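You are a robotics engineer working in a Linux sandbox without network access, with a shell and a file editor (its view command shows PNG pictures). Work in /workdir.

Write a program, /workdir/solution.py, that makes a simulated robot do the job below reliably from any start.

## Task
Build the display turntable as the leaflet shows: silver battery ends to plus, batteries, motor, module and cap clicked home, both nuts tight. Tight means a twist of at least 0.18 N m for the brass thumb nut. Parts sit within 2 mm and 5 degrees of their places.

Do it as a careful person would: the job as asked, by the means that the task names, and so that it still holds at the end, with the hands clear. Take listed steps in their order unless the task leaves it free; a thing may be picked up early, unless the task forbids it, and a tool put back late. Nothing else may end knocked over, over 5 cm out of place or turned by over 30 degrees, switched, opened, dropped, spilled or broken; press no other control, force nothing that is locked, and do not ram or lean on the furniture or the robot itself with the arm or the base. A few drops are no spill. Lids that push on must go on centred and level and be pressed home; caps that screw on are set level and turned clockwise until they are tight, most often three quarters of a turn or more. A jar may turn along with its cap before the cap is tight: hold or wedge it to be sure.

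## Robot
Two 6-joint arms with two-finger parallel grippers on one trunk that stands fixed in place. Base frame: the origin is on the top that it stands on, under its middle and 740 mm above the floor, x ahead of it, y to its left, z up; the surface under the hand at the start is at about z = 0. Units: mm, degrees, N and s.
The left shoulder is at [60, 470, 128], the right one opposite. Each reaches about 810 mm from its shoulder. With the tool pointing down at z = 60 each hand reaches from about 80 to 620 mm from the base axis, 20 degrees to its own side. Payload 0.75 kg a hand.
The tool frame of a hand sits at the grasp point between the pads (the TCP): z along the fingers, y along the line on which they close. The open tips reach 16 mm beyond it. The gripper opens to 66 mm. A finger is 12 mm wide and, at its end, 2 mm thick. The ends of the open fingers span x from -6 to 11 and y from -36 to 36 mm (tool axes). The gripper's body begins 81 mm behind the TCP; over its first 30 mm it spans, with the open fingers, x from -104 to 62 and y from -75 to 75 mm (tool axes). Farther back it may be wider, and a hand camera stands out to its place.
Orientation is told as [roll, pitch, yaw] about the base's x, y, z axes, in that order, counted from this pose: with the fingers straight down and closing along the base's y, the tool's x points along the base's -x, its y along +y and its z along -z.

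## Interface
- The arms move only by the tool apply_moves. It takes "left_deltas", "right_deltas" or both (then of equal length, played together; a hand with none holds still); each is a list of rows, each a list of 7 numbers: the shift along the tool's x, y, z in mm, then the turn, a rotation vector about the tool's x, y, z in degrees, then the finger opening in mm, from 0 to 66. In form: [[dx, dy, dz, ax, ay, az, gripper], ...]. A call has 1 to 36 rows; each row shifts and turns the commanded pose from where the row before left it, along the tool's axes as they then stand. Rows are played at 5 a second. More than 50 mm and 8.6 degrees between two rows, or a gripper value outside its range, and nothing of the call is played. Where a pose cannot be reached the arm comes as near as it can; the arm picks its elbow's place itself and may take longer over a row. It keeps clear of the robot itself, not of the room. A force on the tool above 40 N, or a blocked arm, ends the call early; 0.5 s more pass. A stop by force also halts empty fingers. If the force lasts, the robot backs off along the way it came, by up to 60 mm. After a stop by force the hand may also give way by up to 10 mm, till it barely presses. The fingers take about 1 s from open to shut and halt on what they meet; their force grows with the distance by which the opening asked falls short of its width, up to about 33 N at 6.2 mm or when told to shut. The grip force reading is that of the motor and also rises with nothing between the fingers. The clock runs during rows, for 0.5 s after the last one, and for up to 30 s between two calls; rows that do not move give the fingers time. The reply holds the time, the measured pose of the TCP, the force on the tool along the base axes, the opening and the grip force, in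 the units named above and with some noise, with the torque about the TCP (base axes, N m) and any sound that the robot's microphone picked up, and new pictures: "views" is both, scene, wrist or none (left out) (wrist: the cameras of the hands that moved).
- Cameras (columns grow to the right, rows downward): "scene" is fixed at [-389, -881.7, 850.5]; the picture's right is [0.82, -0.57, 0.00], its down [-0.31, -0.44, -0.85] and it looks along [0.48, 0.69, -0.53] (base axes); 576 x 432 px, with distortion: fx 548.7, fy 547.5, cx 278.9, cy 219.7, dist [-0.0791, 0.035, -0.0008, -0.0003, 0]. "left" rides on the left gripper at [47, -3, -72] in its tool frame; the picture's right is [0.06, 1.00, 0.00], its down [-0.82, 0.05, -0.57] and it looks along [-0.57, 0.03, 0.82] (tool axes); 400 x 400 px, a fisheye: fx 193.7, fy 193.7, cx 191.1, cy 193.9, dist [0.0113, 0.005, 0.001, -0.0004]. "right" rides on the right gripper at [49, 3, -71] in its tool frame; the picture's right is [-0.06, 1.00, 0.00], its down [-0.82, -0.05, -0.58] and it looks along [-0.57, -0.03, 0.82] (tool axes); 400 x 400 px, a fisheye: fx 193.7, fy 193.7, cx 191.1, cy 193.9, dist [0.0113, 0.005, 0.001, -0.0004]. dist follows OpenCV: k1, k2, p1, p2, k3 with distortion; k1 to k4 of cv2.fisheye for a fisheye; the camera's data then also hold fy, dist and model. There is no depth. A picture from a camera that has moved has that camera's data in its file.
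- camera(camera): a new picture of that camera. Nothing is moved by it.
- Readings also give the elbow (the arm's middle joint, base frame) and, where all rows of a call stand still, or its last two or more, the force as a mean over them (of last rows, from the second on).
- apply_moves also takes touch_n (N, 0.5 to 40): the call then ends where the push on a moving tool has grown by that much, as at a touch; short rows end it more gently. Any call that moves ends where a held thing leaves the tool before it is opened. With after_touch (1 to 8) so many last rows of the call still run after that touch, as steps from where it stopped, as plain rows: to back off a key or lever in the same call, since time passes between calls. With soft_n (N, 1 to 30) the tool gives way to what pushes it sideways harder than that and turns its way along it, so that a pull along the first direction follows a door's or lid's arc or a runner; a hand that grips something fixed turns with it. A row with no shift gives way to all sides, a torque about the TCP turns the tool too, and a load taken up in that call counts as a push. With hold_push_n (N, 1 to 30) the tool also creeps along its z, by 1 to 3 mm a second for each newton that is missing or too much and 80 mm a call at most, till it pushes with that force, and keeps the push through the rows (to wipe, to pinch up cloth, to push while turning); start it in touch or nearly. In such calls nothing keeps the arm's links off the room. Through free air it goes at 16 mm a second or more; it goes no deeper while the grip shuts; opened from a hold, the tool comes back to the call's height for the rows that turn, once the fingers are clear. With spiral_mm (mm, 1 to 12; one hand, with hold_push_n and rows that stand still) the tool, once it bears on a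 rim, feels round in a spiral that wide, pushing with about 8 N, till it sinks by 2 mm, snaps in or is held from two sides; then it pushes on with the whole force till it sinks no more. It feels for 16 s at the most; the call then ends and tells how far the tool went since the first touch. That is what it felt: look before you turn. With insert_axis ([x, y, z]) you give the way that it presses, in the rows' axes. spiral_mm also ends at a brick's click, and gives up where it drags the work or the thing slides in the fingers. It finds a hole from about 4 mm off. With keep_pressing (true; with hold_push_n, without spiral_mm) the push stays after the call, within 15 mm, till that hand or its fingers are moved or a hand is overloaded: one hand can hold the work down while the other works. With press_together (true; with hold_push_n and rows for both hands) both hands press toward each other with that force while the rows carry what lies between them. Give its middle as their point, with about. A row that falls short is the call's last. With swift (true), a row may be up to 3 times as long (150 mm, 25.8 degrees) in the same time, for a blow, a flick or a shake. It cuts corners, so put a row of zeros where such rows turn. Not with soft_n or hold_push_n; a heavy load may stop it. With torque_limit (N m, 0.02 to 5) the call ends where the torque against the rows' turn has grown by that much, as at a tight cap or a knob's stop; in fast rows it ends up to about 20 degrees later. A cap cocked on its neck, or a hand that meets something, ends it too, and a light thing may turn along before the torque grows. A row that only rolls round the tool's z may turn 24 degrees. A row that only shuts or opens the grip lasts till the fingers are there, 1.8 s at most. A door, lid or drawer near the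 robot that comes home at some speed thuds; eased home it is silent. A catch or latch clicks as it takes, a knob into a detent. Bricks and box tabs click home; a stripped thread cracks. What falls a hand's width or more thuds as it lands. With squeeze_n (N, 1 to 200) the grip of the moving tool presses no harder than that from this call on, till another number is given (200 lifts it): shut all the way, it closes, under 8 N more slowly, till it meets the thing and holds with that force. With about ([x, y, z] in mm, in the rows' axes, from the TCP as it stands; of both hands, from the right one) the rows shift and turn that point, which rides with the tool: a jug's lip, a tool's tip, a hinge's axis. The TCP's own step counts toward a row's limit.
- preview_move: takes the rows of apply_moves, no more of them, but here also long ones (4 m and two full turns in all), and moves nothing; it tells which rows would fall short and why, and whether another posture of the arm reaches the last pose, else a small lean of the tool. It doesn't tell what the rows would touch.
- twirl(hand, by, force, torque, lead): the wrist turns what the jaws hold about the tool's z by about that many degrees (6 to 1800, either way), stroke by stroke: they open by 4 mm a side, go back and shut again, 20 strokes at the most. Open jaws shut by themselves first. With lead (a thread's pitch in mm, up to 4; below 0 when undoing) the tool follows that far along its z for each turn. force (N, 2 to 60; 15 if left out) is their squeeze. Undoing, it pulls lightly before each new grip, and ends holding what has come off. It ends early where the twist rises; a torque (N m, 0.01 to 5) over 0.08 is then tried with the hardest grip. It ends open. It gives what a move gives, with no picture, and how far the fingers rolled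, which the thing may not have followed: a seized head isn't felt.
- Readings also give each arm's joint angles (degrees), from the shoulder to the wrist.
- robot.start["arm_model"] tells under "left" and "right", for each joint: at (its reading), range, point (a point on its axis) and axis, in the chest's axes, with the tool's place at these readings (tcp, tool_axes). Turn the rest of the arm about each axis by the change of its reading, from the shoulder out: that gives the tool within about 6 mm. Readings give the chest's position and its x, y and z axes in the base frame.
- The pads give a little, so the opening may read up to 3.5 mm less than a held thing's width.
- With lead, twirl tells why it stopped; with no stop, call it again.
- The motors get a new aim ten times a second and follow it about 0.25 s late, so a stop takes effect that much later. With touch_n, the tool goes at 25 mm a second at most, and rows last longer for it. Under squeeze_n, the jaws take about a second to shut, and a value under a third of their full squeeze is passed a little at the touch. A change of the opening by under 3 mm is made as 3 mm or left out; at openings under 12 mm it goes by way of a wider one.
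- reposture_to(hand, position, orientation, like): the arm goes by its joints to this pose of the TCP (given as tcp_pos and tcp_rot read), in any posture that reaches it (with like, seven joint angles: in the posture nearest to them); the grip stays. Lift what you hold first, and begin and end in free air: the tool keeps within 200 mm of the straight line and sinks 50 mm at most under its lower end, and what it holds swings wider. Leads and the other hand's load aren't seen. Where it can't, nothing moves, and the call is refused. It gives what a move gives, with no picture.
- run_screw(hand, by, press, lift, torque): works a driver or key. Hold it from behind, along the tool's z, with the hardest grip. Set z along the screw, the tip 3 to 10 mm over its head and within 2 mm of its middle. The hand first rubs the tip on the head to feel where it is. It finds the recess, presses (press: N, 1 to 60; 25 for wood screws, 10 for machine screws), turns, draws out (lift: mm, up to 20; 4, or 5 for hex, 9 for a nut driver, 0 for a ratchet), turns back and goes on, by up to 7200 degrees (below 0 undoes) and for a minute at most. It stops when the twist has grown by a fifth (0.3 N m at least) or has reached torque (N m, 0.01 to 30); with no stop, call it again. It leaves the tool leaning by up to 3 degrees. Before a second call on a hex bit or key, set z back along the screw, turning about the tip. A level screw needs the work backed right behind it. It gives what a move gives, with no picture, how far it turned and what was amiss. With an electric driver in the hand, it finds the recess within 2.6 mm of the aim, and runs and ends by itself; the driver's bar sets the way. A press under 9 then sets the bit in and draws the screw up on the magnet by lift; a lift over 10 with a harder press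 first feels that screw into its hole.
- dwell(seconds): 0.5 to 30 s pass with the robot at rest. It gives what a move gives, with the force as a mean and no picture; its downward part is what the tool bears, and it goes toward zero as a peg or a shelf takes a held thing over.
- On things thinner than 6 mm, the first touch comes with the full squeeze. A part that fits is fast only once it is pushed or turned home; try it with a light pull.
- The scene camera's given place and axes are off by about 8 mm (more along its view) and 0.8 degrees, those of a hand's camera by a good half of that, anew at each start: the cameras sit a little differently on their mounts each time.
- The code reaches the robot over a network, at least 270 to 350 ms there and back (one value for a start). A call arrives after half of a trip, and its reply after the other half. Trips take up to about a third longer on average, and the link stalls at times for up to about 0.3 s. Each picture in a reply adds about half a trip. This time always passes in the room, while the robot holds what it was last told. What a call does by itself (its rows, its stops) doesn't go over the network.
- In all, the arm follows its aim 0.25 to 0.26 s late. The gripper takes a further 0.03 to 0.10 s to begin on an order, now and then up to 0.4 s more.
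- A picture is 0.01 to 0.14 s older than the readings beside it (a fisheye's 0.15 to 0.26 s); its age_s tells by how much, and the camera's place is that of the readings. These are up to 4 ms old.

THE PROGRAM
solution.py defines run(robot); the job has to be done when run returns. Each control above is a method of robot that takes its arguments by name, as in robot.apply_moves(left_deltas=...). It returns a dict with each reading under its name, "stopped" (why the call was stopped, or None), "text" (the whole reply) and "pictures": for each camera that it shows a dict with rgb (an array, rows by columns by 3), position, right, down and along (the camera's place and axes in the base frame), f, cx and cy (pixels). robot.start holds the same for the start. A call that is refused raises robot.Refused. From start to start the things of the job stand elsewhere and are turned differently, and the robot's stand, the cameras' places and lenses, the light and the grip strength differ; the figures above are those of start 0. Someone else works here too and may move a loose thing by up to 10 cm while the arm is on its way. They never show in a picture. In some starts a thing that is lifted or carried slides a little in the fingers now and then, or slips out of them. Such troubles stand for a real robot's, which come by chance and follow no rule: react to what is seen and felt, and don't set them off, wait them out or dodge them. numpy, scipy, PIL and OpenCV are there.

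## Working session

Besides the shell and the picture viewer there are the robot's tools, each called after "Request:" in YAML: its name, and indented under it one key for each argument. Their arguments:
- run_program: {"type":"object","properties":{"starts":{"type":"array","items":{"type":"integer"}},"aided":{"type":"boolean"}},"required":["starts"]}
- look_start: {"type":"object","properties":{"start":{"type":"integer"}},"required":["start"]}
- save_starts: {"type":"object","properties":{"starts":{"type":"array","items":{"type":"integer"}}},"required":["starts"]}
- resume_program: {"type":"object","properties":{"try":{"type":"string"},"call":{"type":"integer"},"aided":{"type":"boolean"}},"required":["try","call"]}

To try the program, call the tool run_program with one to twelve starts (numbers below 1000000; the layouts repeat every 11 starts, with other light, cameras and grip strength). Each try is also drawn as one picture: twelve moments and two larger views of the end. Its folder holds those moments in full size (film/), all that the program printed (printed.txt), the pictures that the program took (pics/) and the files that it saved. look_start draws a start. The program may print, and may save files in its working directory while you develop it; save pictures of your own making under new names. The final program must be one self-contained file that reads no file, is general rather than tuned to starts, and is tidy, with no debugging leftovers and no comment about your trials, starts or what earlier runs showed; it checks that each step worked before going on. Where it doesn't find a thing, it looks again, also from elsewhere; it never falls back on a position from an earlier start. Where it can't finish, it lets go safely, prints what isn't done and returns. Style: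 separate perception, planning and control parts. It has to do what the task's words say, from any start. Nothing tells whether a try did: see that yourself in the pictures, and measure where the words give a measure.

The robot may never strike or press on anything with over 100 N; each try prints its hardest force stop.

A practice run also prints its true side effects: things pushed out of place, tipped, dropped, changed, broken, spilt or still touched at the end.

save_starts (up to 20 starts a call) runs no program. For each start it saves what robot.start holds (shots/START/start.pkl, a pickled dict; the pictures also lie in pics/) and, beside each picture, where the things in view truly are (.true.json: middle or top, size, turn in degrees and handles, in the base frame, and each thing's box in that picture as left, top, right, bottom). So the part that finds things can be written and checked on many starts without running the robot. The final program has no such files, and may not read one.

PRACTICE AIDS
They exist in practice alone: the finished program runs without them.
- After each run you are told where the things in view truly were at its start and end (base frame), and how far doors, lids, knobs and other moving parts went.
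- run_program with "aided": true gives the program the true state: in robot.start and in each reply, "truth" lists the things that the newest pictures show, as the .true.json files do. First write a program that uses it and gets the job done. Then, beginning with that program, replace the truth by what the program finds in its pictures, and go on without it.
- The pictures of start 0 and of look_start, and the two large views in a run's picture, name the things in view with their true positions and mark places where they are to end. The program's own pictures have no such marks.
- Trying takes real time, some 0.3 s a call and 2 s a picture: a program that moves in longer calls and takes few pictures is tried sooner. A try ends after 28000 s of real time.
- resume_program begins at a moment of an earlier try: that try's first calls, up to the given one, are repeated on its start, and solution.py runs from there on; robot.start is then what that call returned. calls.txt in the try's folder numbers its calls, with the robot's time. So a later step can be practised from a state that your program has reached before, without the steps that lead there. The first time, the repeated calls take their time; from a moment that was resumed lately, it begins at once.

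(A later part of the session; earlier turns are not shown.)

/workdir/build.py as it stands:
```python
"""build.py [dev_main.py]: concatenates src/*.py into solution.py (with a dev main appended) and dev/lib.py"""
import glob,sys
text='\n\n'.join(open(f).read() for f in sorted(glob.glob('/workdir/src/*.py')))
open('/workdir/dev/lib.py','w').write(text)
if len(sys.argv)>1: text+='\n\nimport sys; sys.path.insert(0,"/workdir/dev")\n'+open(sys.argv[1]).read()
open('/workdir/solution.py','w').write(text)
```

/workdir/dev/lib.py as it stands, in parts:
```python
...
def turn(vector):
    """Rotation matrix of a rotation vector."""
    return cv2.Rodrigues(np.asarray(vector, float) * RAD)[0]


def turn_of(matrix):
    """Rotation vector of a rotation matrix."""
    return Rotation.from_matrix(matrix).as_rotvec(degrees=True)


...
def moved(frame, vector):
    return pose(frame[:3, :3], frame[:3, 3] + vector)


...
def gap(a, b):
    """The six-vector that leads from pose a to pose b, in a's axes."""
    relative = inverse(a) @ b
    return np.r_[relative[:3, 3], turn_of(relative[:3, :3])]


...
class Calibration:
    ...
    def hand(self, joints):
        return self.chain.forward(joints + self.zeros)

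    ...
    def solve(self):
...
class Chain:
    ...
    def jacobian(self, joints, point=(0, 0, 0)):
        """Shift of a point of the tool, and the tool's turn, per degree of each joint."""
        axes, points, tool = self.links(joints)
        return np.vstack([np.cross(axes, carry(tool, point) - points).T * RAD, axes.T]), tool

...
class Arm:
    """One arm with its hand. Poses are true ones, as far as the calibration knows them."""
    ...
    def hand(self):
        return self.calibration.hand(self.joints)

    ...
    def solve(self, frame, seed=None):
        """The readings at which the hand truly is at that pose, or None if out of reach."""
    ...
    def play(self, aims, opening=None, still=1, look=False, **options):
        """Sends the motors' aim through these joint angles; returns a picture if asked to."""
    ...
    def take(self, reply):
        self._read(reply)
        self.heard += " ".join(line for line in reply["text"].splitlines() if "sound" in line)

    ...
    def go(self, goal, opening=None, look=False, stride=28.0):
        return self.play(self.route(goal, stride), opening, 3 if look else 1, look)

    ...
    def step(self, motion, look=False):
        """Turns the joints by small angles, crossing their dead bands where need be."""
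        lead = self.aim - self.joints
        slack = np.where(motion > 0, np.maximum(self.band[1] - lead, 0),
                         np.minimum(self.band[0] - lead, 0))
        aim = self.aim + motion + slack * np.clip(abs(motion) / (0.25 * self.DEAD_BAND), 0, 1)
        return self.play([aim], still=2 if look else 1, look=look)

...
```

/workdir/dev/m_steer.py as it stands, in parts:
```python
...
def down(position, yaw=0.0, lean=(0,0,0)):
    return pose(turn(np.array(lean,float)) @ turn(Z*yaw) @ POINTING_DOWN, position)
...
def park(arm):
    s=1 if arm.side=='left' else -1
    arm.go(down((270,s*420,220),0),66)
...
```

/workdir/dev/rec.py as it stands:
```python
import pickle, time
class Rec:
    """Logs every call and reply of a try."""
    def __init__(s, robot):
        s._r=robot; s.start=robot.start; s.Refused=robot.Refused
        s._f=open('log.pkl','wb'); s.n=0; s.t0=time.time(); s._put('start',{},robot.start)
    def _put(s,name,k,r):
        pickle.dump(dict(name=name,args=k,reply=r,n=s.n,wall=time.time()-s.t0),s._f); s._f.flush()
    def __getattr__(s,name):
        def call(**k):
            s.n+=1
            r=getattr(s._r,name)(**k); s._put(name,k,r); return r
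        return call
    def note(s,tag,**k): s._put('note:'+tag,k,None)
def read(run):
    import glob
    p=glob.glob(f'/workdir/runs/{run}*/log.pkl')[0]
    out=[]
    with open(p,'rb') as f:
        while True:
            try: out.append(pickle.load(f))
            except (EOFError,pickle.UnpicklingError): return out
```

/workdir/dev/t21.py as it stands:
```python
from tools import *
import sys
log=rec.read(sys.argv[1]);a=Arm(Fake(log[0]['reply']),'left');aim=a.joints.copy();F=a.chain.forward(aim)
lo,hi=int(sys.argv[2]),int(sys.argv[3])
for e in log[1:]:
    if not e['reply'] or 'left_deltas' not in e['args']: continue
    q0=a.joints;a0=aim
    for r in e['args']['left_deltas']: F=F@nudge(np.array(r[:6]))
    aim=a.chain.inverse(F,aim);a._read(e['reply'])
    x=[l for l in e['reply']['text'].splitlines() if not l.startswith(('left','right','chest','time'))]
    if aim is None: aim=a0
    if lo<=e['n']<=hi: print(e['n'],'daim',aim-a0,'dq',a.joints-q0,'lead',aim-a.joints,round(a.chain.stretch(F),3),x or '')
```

```bash
cd /workdir && cat dev/m_base.py > dev/m_steer.py && cat >> dev/m_steer.py <<'E'
def run(robot):
    robot=Rec(robot)
    arms={s:Arm(robot,s) for s in('left','right')}
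    rng=np.random.default_rng(0)
    park(arms['right']); arm=arms['left']
    for k in range(10):
        r,b=rng.uniform(330,560),rng.uniform(-70,-50)
        p=arm.chain.shoulder*(1,1,0)+turn(Z*b)@X*r+Z*125
        goal=down(p,b+rng.uniform(-100,100)); rad=turn(Z*b)
        def err():
            J,h=arm.chain.jacobian(arm.joints); e=h[:3,3]-goal[:3,3]
            return J,e,e-J[:3,1]*e[2]/J[2,1]
        arm.go(moved(goal,Z*40)); arm.go(moved(goal,Z*8))
        out=[]
        for i in range(2):
            J,e,f=err(); t=turn_of(goal[:3,:3]@arm.hand[:3,:3].T)
            arm.step(np.linalg.solve(J,np.r_[-e+Z*(8-2*i),t]))
        for i in range(9):
            J,e,f=err(); out.append(f"{(rad.T@f)[0]:.2f},{(rad.T@f)[1]:.2f}")
            m=np.zeros(6); m[3:5]=-np.linalg.solve(J[:2,3:5],f[:2]); m[abs(m)<0.03]=0
            if not m.any(): break
            robot.note('wrist',m=m)
            arm.step(m*0.9)
        out.append('||')
        for i in range(5):
            J,e,f=err(); out.append(f"{(rad.T@f)[0]:.2f},{(rad.T@f)[1]:.2f},{e[2]:.1f}")
            if e[2]<-4: break
            m=np.zeros(6); m[1]=-3/J[2,1]; arm.step(m)
        print(round(r),' '.join(out),gap(goal,arm.hand)[3:])
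E
python3 build.py dev/m_steer.py
```

```text
(no output)
```

Request:
run_program:
  starts: [15]
  aided: true

```text
start 15: the program ran to its end; ended at 250 s after 167 calls; force stops 0; side effects: none; picture: runs/014_start15/film.png
truly, at the start (base frame, mm): white gear middle [349.0, -186.0, 17.0], turned -80.0 degrees; yellow gear middle [168.0, -155.0, 17.0], turned -155.0 degrees; blue gear middle [226.0, -228.0, 17.0], turned -72.0 degrees; red drive gear middle [317.0, -301.0, 39.0], turned 100.0 degrees; clear top plate middle [373.0, 335.0, 18.0], turned -90.0 degrees; steel ball middle [267.0, 452.0, 17.0], turned -16.0 degrees; steel ball middle [163.0, 95.0, 17.0], turned 37.0 degrees; steel ball middle [239.0, 294.0, 17.0], turned -116.0 degrees; black platter middle [451.0, -330.0, 19.0], turned 169.0 degrees; green battery middle [164.0, 203.0, 17.0], turned 8.0 degrees; green battery middle [134.0, 153.0, 7.0], turned -92.0 degrees; brass thumb nut middle [242.0, 185.0, 17.0], turned -114.0 degrees; brass thumb nut middle [187.0, -8.0, 17.0], turned -135.0 degrees; round motor middle [188.0, 346.0, 22.0], turned 131.0 degrees; speed module middle [212.0, 467.0, 16.0], turned 78.0 degrees; silver centre cap middle [450.0, -198.0, 17.0], turned -35.0 degrees
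truly, at the end (base frame, mm): white gear middle [349.0, -186.0, 17.0], turned -80.0 degrees; yellow gear middle [168.0, -155.0, 17.0], turned -155.0 degrees; blue gear middle [226.0, -228.0, 17.0], turned -72.0 degrees; red drive gear middle [317.0, -301.0, 39.0], turned 100.0 degrees; clear top plate middle [373.0, 335.0, 18.0], turned -90.0 degrees; steel ball middle [267.0, 452.0, 17.0], turned -16.0 degrees; steel ball middle [163.0, 95.0, 17.0], turned 37.0 degrees; steel ball middle [239.0, 294.0, 17.0], turned -116.0 degrees; black platter middle [451.0, -330.0, 19.0], turned 169.0 degrees; green battery middle [164.0, 203.0, 17.0], turned 8.0 degrees; green battery middle [134.0, 153.0, 7.0], turned -92.0 degrees; brass thumb nut middle [242.0, 185.0, 17.0], turned -114.0 degrees; brass thumb nut middle [187.0, -8.0, 17.0], turned -135.0 degrees; round motor middle [188.0, 346.0, 22.0], turned 131.0 degrees; speed module middle [212.0, 467.0, 16.0], turned 78.0 degrees; silver centre cap middle [450.0, -198.0, 17.0], turned -35.0 degrees
477 -0.75,-0.58 -0.27,-0.70 1.45,-0.31 -2.76,0.14 1.95,-0.66 0.10,0.11 -0.12,-0.12 -0.70,-0.40 0.18,0.29 || 0.81,0.22,2.1 0.23,-0.38,-2.5 1.17,-0.36,-4.8 [0.9  0.41 0.69]
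334 -0.19,0.60 0.07,0.64 -0.14,0.68 -0.13,-0.82 -0.29,0.66 0.09,-0.86 -0.57,0.62 1.40,0.42 -1.87,-0.66 || 0.35,-0.17,4.9 2.08,0.52,3.7 1.79,0.48,0.5 1.05,0.21,-3.8 0.62,0.27,-7.3 [-1.7   0.5  -0.18]
470 -0.08,-1.69 -0.61,0.73 0.15,-0.64 0.18,-0.41 -1.76,0.31 1.48,0.26 -0.52,-0.18 1.60,1.14 -2.44,-0.32 || 0.57,0.52,3.0 1.51,0.12,-0.8 2.24,0.11,-1.8 2.62,-0.12,-4.5 [-0.2   0.5   0.22]
545 -2.06,0.16 1.93,-0.60 1.05,0.41 0.24,0.64 0.15,0.70 -0.97,-0.83 -0.96,0.31 2.42,-0.68 -0.50,0.09 || -0.05,1.38,11.0 0.86,0.97,4.0 -0.22,0.66,-2.6 -0.33,0.78,-5.2 [ 1.5  -0.6   0.17]
527 -1.64,0.33 1.90,-0.03 -0.82,-0.17 0.90,0.14 -0.69,0.20 1.07,-0.25 -0.40,0.19 1.46,0.02 -0.02,0.05 || -0.02,0.05,9.9 0.25,-0.06,9.7 -0.30,0.43,5.8 -1.58,-0.05,0.3 0.22,-0.09,0.3 [-0.99  1.6  -0.48]
370 -0.47,0.66 -0.66,-0.22 0.34,-0.23 0.26,-0.17 0.32,-0.09 0.38,-0.01 0.30,0.05 -1.39,0.46 1.87,0.12 || -0.08,-0.28,2.6 -0.96,-0.62,2.6 -1.46,-0.83,-2.3 -0.41,-0.62,-2.8 -0.95,-0.58,-7.7 [ 0.11  2.4  -0.55]
399 -0.58,0.24 0.77,-0.38 -0.27,0.64 -1.14,-0.14 1.94,-0.33 0.18,-0.63 -1.89,0.38 0.85,-0.65 0.91,-0.12 || -1.07,0.84,3.5 -1.71,0.73,1.5 -0.46,0.51,0.2 -0.33,0.46,-2.8 -1.00,0.22,-7.2 [2.2  0.2  0.01]
359 0.06,0.99 -0.18,0.65 0.12,0.21 -0.65,-2.04 -0.39,0.54 1.22,-0.64 -1.36,0.34 1.02,0.33 -1.00,0.35 || -0.11,-1.20,0.9 0.74,-0.31,-1.3 1.30,-0.64,-3.9 0.44,-0.70,-7.4 [-0.5   1.4  -0.14]
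472 1.03,0.38 0.48,0.22 -0.83,-0.12 -0.79,-0.25 1.08,-0.33 0.29,0.53 -2.04,0.40 0.44,-0.90 0.49,-0.37 || -2.14,0.22,3.5 -1.20,0.52,1.5 -1.03,0.33,-2.8 -1.87,0.93,-6.3 [-1.7  -0.91  0.6 ]
556 -0.39,0.71 -1.67,0.60 0.08,-0.78 1.63,-0.48 0.01,0.94 -1.69,-0.20 1.12,-0.15 1.09,-0.37 -2.58,0.85 || -0.86,-0.48,10.4 0.98,-0.67,7.7 1.27,-1.03,3.1 2.38,-1.17,2.1 1.28,-1.39,-1.0 [ 0.1  0.8 -0.1]
```

```bash
cd /workdir/dev && sed -i "s/'lead',aim-a.joints,round(a.chain.stretch(F),3)/'lead',wrap(aim-a.joints)/" t21.py && python3 t21.py 014 4 20; python3 t21.py 014 88 103
```

```text
4 daim [ 0.1   0.51  0.31  0.45 -0.3  -0.31] dq [ 0.04  0.43  0.41  0.4  -0.63 -0.01] lead [ 0.12  0.59  0.19  0.34  0.02 -0.58] 
5 daim [ 0.03  0.15  0.17 -0.27 -0.02 -0.27] dq [ 0.19  0.22  0.2  -0.32  0.16 -0.47] lead [-0.03  0.51  0.16  0.4  -0.16 -0.38] 
6 daim [-0.   -0.    0.   -0.15 -0.47  0.  ] dq [ 0.02  0.14 -0.01 -0.   -0.13 -0.18] lead [-0.05  0.38  0.17  0.25 -0.5  -0.2 ] 
7 daim [ 0.   -0.   -0.   -0.18 -0.07 -0.  ] dq [-0.01  0.02  0.12 -0.08 -0.64 -0.  ] lead [-0.04  0.35  0.05  0.15  0.07 -0.2 ] 
8 daim [-0.    0.    0.   -0.08  0.66  0.  ] dq [ 0.01  0.    0.06 -0.15  1.13  0.03] lead [-0.04  0.35 -0.02  0.21 -0.4  -0.23] 
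9 daim [-0.   -0.    0.    0.27 -0.99  0.  ] dq [ 0.03  0.04 -0.09  0.15 -1.25  0.01] lead [-0.08  0.32  0.07  0.33 -0.15 -0.24] 
10 daim [-0.    0.   -0.   -0.33  0.78 -0.  ] dq [ 0.    0.05 -0.04 -0.23  0.58 -0.06] lead [-0.08  0.27  0.11  0.23  0.05 -0.17] 
11 daim [ 0.    0.   -0.    0.12  0.   -0.  ] dq [ 0.03 -0.04  0.1   0.   -0.06  0.03] lead [-0.11  0.3   0.01  0.35  0.11 -0.2 ] 
12 daim [ 0.   -0.   -0.   -0.11 -0.15 -0.  ] dq [-0.    0.03 -0.03  0.09  0.2   0.08] lead [-0.1   0.27  0.04  0.15 -0.24 -0.28] 
13 daim [-0.    0.    0.   -0.1  -0.46  0.  ] dq [-0.    0.04  0.01 -0.2  -0.26 -0.07] lead [-0.1   0.23  0.04  0.24 -0.44 -0.21] 
14 daim [ 0.    0.   -0.    0.24  0.2   0.  ] dq [-0.04 -0.01  0.03  0.11 -0.22 -0.05] lead [-0.06  0.24  0.    0.37 -0.02 -0.16] 
15 daim [-0.    0.64  0.    0.   -0.    0.  ] dq [ 0.04  0.61 -0.1   0.07  0.29  0.04] lead [-0.1   0.26  0.1   0.3  -0.31 -0.19] 
16 daim [-0.    0.36 -0.   -0.    0.   -0.  ] dq [-0.    0.27  0.01 -0.   -0.28 -0.  ] lead [-0.1   0.35  0.09  0.3  -0.03 -0.19] 
17 daim [ -11.03  -29.83   32.26    0.23   -3.71 -185.11] dq [-10.73 -29.17  32.03   0.44  -3.85 174.2 ] lead [-0.4  -0.31  0.32  0.09  0.11  0.5 ] 
18 daim [0. 0. 0. 0. 0. 0.] dq [-0.02 -0.06  0.06 -0.   -0.01  0.08] lead [-0.39 -0.26  0.25  0.09  0.11  0.41] 
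19 daim [ 0.    1.65  4.45  0.   -6.09 -0.01] dq [ 0.03  0.52  4.53  0.01 -5.86  0.03] lead [-0.42  0.87  0.17  0.08 -0.12  0.38] 
20 daim [-0.42  0.85  0.18  0.09 -0.12  0.41] dq [-0.36  1.2  -0.02 -0.04 -0.17  0.66] lead [-0.48  0.52  0.38  0.21 -0.06  0.13] 
88 daim [-0.    0.   -0.    0.3  -0.12  0.  ] dq [-0.    0.33  0.02  0.27  0.02  0.01] lead [-0.2   0.38 -0.42  0.14 -0.22  0.09] 
89 daim [ 0.    0.   -0.   -0.22 -0.17 -0.  ] dq [ 0.02  0.05 -0.07 -0.03 -0.18  0.03] lead [-0.21  0.33 -0.35 -0.05 -0.21  0.06] 
90 daim [-0.   -0.    0.   -0.06  0.37  0.  ] dq [-0.01 -0.01  0.02 -0.   -0.   -0.01] lead [-0.21  0.34 -0.37 -0.11  0.16  0.07] 
91 daim [-0.   -0.   -0.   -0.05  0.07  0.  ] dq [-0.01  0.01 -0.01 -0.    0.   -0.01] lead [-0.19  0.33 -0.36 -0.16  0.23  0.08] 
92 daim [ 0.   -0.    0.    0.    0.08 -0.  ] dq [-0.01  0.01 -0.03 -0.    0.02 -0.01] lead [-0.18  0.33 -0.33 -0.16  0.29  0.1 ] 
93 daim [-0.  -0.  -0.  -0.   0.1  0. ] dq [-0.01 -0.01  0.02 -0.   -0.   -0.01] lead [-0.17  0.34 -0.35 -0.16  0.39  0.1 ] 
94 daim [ 0.    0.    0.    0.    0.08 -0.  ] dq [ 0.    0.01 -0.07 -0.13  0.58  0.04] lead [-0.17  0.33 -0.28 -0.03 -0.11  0.06] 
95 daim [ 0.    0.    0.    0.29 -0.64  0.  ] dq [-0.03 -0.01 -0.01  0.17 -0.91 -0.09] lead [-0.14  0.34 -0.27  0.09  0.16  0.15] 
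96 daim [ 0.   -0.    0.    0.03  0.76 -0.  ] dq [ 0.02 -0.02  0.09  0.08  0.43  0.  ] lead [-0.16  0.36 -0.36  0.05  0.5   0.15] 
97 daim [-0.    0.48 -0.   -0.   -0.    0.  ] dq [ 0.03  0.03 -0.03  0.05  0.3   0.11] lead [-0.19  0.82 -0.32 -0.    0.2   0.04] 
98 daim [ 0.    0.47 -0.   -0.    0.    0.  ] dq [ 0.    0.82 -0.08  0.05  0.26 -0.01] lead [-0.19  0.46 -0.25 -0.06 -0.06  0.05] 
99 daim [-0.    0.47  0.    0.   -0.   -0.  ] dq [-0.06  0.02  0.07  0.06 -0.4  -0.08] lead [-0.13  0.91 -0.31 -0.11  0.34  0.13] 
100 daim [ 0.    0.46 -0.   -0.    0.    0.  ] dq [ 0.03  0.75  0.01 -0.06  0.15  0.04] lead [-0.16  0.62 -0.33 -0.05  0.18  0.09] 
101 daim [   9.14    0.95  -11.25   -0.49    7.42 -102.93] dq [   8.95    1.18  -10.94   -0.76    7.64 -102.35] lead [ 0.03  0.39 -0.64  0.22 -0.04 -0.49] 
102 daim [-0.    1.33  4.45 -0.   -5.78  0.  ] dq [-0.02  1.27  3.29  0.06 -5.45 -0.11] lead [ 0.04  0.45  0.52  0.16 -0.36 -0.38] 
103 daim [ 0.04  0.44  0.53  0.38 -0.36 -0.49] dq [ 0.02  0.34  0.87  0.38 -0.69 -0.78] lead [ 0.07  0.55  0.19  0.17 -0.04 -0.09] 
```

```bash
cd /workdir && cat dev/m_base.py > dev/m_steer.py && cat >> dev/m_steer.py <<'E'
def run(robot):
    robot=Rec(robot)
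    arms={s:Arm(robot,s) for s in('left','right')}
    park(arms['right']); arm=arms['left']
    b=-60;p=arm.chain.shoulder*(1,1,0)+turn(Z*b)@X*480+Z*125
    arm.go(down(p,b)); arm.play([],still=10)
    out=open('settle.txt','w')
    def watch(tag,j,n=6):
        L=[(arm.aim-arm.joints)[j]]
        for i in range(n):
            arm.take(robot.dwell(seconds=0.5)); L.append((arm.aim-arm.joints)[j])
        print(j,tag,np.array(L),arm.aim-arm.joints,file=out)
    for j in (4,3,2,1,0):
        for d in (0.6,-0.6,1.0,-1.0,2,-2):
            arm.play([arm.aim+d*np.eye(6)[j]],still=0); watch(f'step {d:4}',j,5)
        for d in (1.5,-1.5,3,-3):
            arm.play([arm.aim+d*np.eye(6)[j]*k/10 for k in range(1,11)],still=0); watch(f'ramp {d:4}',j,4)
        for a in (1,-1,1):
            arm.play([arm.aim+a*np.eye(6)[j]*k for k in (1,1,-.7,-.7,.45,.45,-.3,-.3,.15,.15,0)],still=0); watch(f'dith {a:4}',j,3)
E
python3 build.py dev/m_steer.py
```

```text
(no output)
```

Request:
run_program:
  starts: [15]
  aided: true

```text
start 15: the program ran to its end; ended at 508 s after 343 calls; force stops 0; side effects: none; picture: runs/015_start15/film.png
truly, at the start (base frame, mm): white gear middle [349.0, -186.0, 17.0], turned -80.0 degrees; yellow gear middle [168.0, -155.0, 17.0], turned -155.0 degrees; blue gear middle [226.0, -228.0, 17.0], turned -72.0 degrees; red drive gear middle [317.0, -301.0, 39.0], turned 100.0 degrees; clear top plate middle [373.0, 335.0, 18.0], turned -90.0 degrees; steel ball middle [267.0, 452.0, 17.0], turned -16.0 degrees; steel ball middle [163.0, 95.0, 17.0], turned 37.0 degrees; steel ball middle [239.0, 294.0, 17.0], turned -116.0 degrees; black platter middle [451.0, -330.0, 19.0], turned 169.0 degrees; green battery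 middle [164.0, 203.0, 17.0], turned 8.0 degrees; green battery middle [134.0, 153.0, 7.0], turned -92.0 degrees; brass thumb nut middle [242.0, 185.0, 17.0], turned -114.0 degrees; brass thumb nut middle [187.0, -8.0, 17.0], turned -135.0 degrees; round motor middle [188.0, 346.0, 22.0], turned 131.0 degrees; speed module middle [212.0, 467.0, 16.0], turned 78.0 degrees; silver centre cap middle [450.0, -198.0, 17.0], turned -35.0 degrees
truly, at the end (base frame, mm): white gear middle [349.0, -186.0, 17.0], turned -80.0 degrees; yellow gear middle [168.0, -155.0, 17.0], turned -155.0 degrees; blue gear middle [226.0, -228.0, 17.0], turned -72.0 degrees; red drive gear middle [317.0, -301.0, 39.0], turned 100.0 degrees; clear top plate middle [373.0, 335.0, 18.0], turned -90.0 degrees; steel ball middle [267.0, 452.0, 17.0], turned -16.0 degrees; steel ball middle [163.0, 95.0, 17.0], turned 37.0 degrees; steel ball middle [239.0, 294.0, 17.0], turned -116.0 degrees; black platter middle [451.0, -330.0, 19.0], turned 169.0 degrees; green battery middle [164.0, 203.0, 17.0], turned 8.0 degrees; green battery middle [134.0, 153.0, 7.0], turned -92.0 degrees; brass thumb nut middle [242.0, 185.0, 17.0], turned -114.0 degrees; brass thumb nut middle [187.0, -8.0, 17.0], turned -135.0 degrees; round motor middle [188.0, 346.0, 22.0], turned 131.0 degrees; speed module middle [212.0, 467.0, 16.0], turned 78.0 degrees; silver centre cap middle [450.0, -198.0, 17.0], turned -35.0 degrees
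```

```bash
cd /workdir && cat runs/015*/settle.txt
```

```text
4 step  0.6 [ 0.03  0.07 -0.03  0.    0.03 -0.01] [ 0.11  0.03  0.17  0.2  -0.01 -0.22]
4 step -0.6 [-0.53 -0.49 -0.49 -0.49 -0.49 -0.48] [ 0.09 -0.03  0.21  0.2  -0.48 -0.14]
4 step  1.0 [-0.31 -0.3  -0.28 -0.28 -0.27 -0.24] [ 0.05 -0.05  0.2   0.1  -0.24  0.03]
4 step -1.0 [-0.63 -0.51 -0.52 -0.51 -0.49 -0.49] [ 0.05 -0.06  0.15  0.1  -0.49  0.03]
4 step    2 [-0.19 -0.18 -0.19 -0.19 -0.19 -0.19] [ 0.   -0.   -0.    0.2  -0.19 -0.02]
4 step   -2 [-0.64 -0.35 -0.34 -0.35 -0.34 -0.34] [-0.02 -0.07  0.11  0.2  -0.34 -0.05]
4 ramp  1.5 [0.1  0.13 0.13 0.13 0.15] [-0.05 -0.03 -0.03  0.2   0.15 -0.08]
4 ramp -1.5 [-0.51 -0.55 -0.56 -0.45 -0.51] [-0.02 -0.14  0.25  0.1  -0.51 -0.04]
4 ramp    3 [ 0.23  0.02 -0.12 -0.12 -0.12] [-0.04 -0.12  0.14  0.2  -0.12 -0.06]
4 ramp   -3 [-0.1  -0.07 -0.04 -0.03 -0.01] [-0.04 -0.04 -0.05  0.2  -0.01 -0.07]
4 dith    1 [-0.05 -0.04 -0.03 -0.03] [-0.03 -0.07 -0.    0.2  -0.03 -0.07]
4 dith   -1 [0.28 0.32 0.35 0.37] [-0.03 -0.07 -0.1   0.2   0.37  0.04]
4 dith    1 [0.23 0.25 0.14 0.16] [-0.06 -0.05 -0.2   0.2   0.16  0.01]
3 step  0.6 [0.5 0.4 0.4 0.4 0.4 0.4] [-0.07 -0.06 -0.12  0.4   0.08 -0.03]
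3 step -0.6 [-0.2 -0.2 -0.2 -0.2 -0.2 -0.2] [-0.02  0.02 -0.26 -0.2   0.24  0.01]
3 step  1.0 [0.49 0.29 0.29 0.29 0.29 0.29] [-0.05  0.01 -0.26  0.29  0.24 -0.03]
3 step -1.0 [-0.1 -0.  -0.  -0.  -0.  -0. ] [-0.01 -0.08  0.06 -0.   -0.27 -0.01]
3 step    2 [0.58 0.38 0.38 0.38 0.38 0.38] [-0.05 -0.14  0.15  0.38 -0.21  0.01]
3 step   -2 [-0.1 -0.  -0.  -0.  -0.  -0. ] [-0.03 -0.05  0.03 -0.   -0.07 -0.03]
3 ramp  1.5 [0.49 0.49 0.49 0.49 0.49] [-0.1  -0.08 -0.24  0.49  0.43 -0.03]
3 ramp -1.5 [0.2 0.2 0.2 0.2 0.2] [-0.09 -0.08 -0.08  0.2  -0.34 -0.02]
3 ramp    3 [0.06 0.16 0.16 0.16 0.16] [-0.04 -0.14 -0.03  0.16 -0.12  0.01]
3 ramp   -3 [-0.   0.1  0.1  0.1  0.1] [-0.1  -0.15  0.03  0.1  -0.08 -0.12]
3 dith    1 [0.41 0.41 0.41 0.4 ] [-0.1  -0.08 -0.07  0.4  -0.05 -0.07]
3 dith   -1 [-0. -0. -0. -0.] [-0.03 -0.07 -0.19 -0.    0.27 -0.03]
3 dith    1 [ 0.1  0.1  0.  -0. ] [-0.   -0.11 -0.19 -0.    0.2  -0.  ]
2 step  0.6 [ 0.11 -0.1  -0.17 -0.23 -0.29 -0.22] [-0.08 -0.08 -0.22  0.2   0.5  -0.02]
2 step -0.6 [-0.71 -0.62 -0.49 -0.5  -0.43 -0.49] [-0.06 -0.02 -0.49  0.2   0.11  0.01]
2 step  1.0 [-0.09 -0.17 -0.23 -0.27 -0.16 -0.2 ] [-0.06 -0.06 -0.2   0.1   0.36  0.03]
2 step -1.0 [-0.71 -0.57 -0.62 -0.55 -0.56 -0.47] [-0.05 -0.04 -0.47  0.1   0.    0.03]
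2 step    2 [0.55 0.28 0.34 0.24 0.2  0.05] [-0.03  0.02  0.05  0.1   0.23  0.05]
2 step   -2 [-0.89 -0.72 -0.66 -0.68 -0.57 -0.54] [-0.01 -0.08 -0.54  0.2   0.13  0.06]
2 ramp  1.5 [0.33 0.3  0.25 0.29 0.23] [-0.03 -0.06  0.23  0.1   0.03  0.06]
2 ramp -1.5 [-0.45 -0.46 -0.34 -0.42 -0.31] [-0.01 -0.09 -0.31  0.1  -0.19  0.07]
2 ramp    3 [ 0.01  0.08  0.03 -0.03 -0.04] [-0.04 -0.02 -0.04  0.31  0.27  0.01]
2 ramp   -3 [-0.88 -0.88 -0.78 -0.76 -0.65] [-0.05 -0.06 -0.65  0.1   0.1   0.03]
2 dith    1 [-0.09 -0.09 -0.13 -0.13] [-0.01  0.03 -0.13  0.2   0.1   0.05]
2 dith   -1 [-0.25 -0.22 -0.19 -0.18] [-0.04 -0.01 -0.18  0.2   0.09  0.03]
2 dith    1 [-0.11 -0.05 -0.01 -0.09] [-0.05  0.03 -0.09  0.2  -0.24  0.01]
1 step  0.6 [0.48 0.48 0.51 0.48 0.5  0.5 ] [-0.1   0.5  -0.18  0.41  0.18 -0.07]
1 step -0.6 [-0.17 -0.13 -0.15 -0.15 -0.16 -0.16] [-0.08 -0.16 -0.01  0.1  -0.13  0.01]
1 step  1.0 [0.42 0.38 0.38 0.38 0.37 0.29] [-0.08  0.29  0.11  0.1  -0.2   0.01]
1 step -1.0 [-0.7  -0.66 -0.64 -0.64 -0.61 -0.53] [-0.06 -0.53 -0.04  0.1  -0.02  0.02]
1 step    2 [0.61 0.62 0.52 0.51 0.52 0.47] [-0.07  0.47 -0.1   0.1   0.03  0.01]
1 step   -2 [-1.21 -1.09 -1.01 -1.   -1.02 -0.94] [-0.06 -0.94 -0.12  0.2  -0.04  0.01]
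1 ramp  1.5 [0.48 0.28 0.23 0.22 0.21] [-0.04  0.21 -0.13  0.1  -0.17  0.04]
1 ramp -1.5 [-1.06 -1.07 -0.95 -0.96 -0.95] [-0.07 -0.95 -0.01  0.3  -0.14 -0.02]
1 ramp    3 [0.43 0.44 0.37 0.37 0.34] [-0.1   0.34 -0.01  0.1  -0.03 -0.01]
1 ramp   -3 [-0.98 -0.91 -0.9  -0.94 -0.86] [-0.06 -0.86 -0.04  0.3  -0.   -0.01]
1 dith    1 [-0.53 -0.53 -0.54 -0.54] [-0.06 -0.54  0.08  0.2  -0.14  0.01]
1 dith   -1 [-0.13 -0.14 -0.14 -0.16] [-0.06 -0.16 -0.24  0.31 -0.09  0.09]
1 dith    1 [-0.22 -0.24 -0.25 -0.2 ] [-0.06 -0.2  -0.22  0.1   0.12  0.02]
0 step  0.6 [0.26 0.25 0.24 0.22 0.22 0.21] [ 0.21 -0.16 -0.11  0.1  -0.03  0.1 ]
0 step -0.6 [-0.33 -0.28 -0.27 -0.27 -0.3  -0.3 ] [-0.3  -0.28  0.14  0.2  -0.26 -0.03]
0 step  1.0 [0.21 0.2  0.2  0.2  0.19 0.19] [ 0.19 -0.2   0.14  0.2  -0.23  0.06]
0 step -1.0 [-0.32 -0.29 -0.27 -0.27 -0.26 -0.25] [-0.25 -0.21  0.14  0.2  -0.24  0.02]
0 step    2 [0.1  0.09 0.09 0.09 0.08 0.09] [ 0.09 -0.16  0.05  0.3  -0.19  0.04]
0 step   -2 [-0.13 -0.11 -0.1  -0.1  -0.1  -0.1 ] [-0.1  -0.15 -0.01  0.3  -0.04  0.05]
0 ramp  1.5 [ 0.1   0.02  0.01 -0.01  0.  ] [ 0.   -0.16  0.13  0.4  -0.28 -0.06]
0 ramp -1.5 [-0.41 -0.39 -0.38 -0.37 -0.36] [-0.36 -0.11  0.02  0.2  -0.01  0.01]
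0 ramp    3 [0.27 0.2  0.19 0.19 0.2 ] [ 0.2  -0.1   0.01  0.2  -0.21 -0.03]
0 ramp   -3 [-0.25 -0.24 -0.23 -0.23 -0.22] [-0.22 -0.11  0.03  0.2  -0.12  0.05]
0 dith    1 [-0.21 -0.21 -0.21 -0.22] [-0.22 -0.09  0.04  0.4  -0.24 -0.08]
0 dith   -1 [-0.07 -0.08 -0.08 -0.08] [-0.08 -0.15  0.14  0.1  -0.3   0.  ]
0 dith    1 [-0.19 -0.19 -0.19 -0.19] [-0.19 -0.11  0.04  0.3  -0.13 -0.04]
```

```bash
cd /workdir; ls; wc -l src/*.py dev/*.py
```

```text
build.py
dev
pics
runs
shots
solution.py
src
start0
    17 src/00_head.py
   266 src/10_geometry.py
    39 src/20_kit.py
   270 src/30_perception.py
   214 src/40_control.py
    27 dev/ba.py
    34 dev/ba2.py
    33 dev/cam.py
    51 dev/kin.py
   814 dev/lib.py
    44 dev/m_base.py
    73 dev/m_close.py
    88 dev/m_collect.py
    63 dev/m_steer.py
    14 dev/plot.py
    22 dev/rec.py
     4 dev/recal.py
    19 dev/t1.py
    17 dev/t10.py
    13 dev/t11.py
    13 dev/t12.py
    10 dev/t13.py
    10 dev/t14.py
     8 dev/t15.py
    16 dev/t16.py
    46 dev/t17.py
    12 dev/t18.py
    32 dev/t19.py
    20 dev/t2.py
    41 dev/t20.py
    12 dev/t21.py
    17 dev/t3.py
    34 dev/t4.py
    36 dev/t5.py
    28 dev/t6.py
    10 dev/t7.py
    72 dev/t8.py
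    72 dev/t9.py
    63 dev/tools.py
   106 dev/v0.py
  2780 total
```

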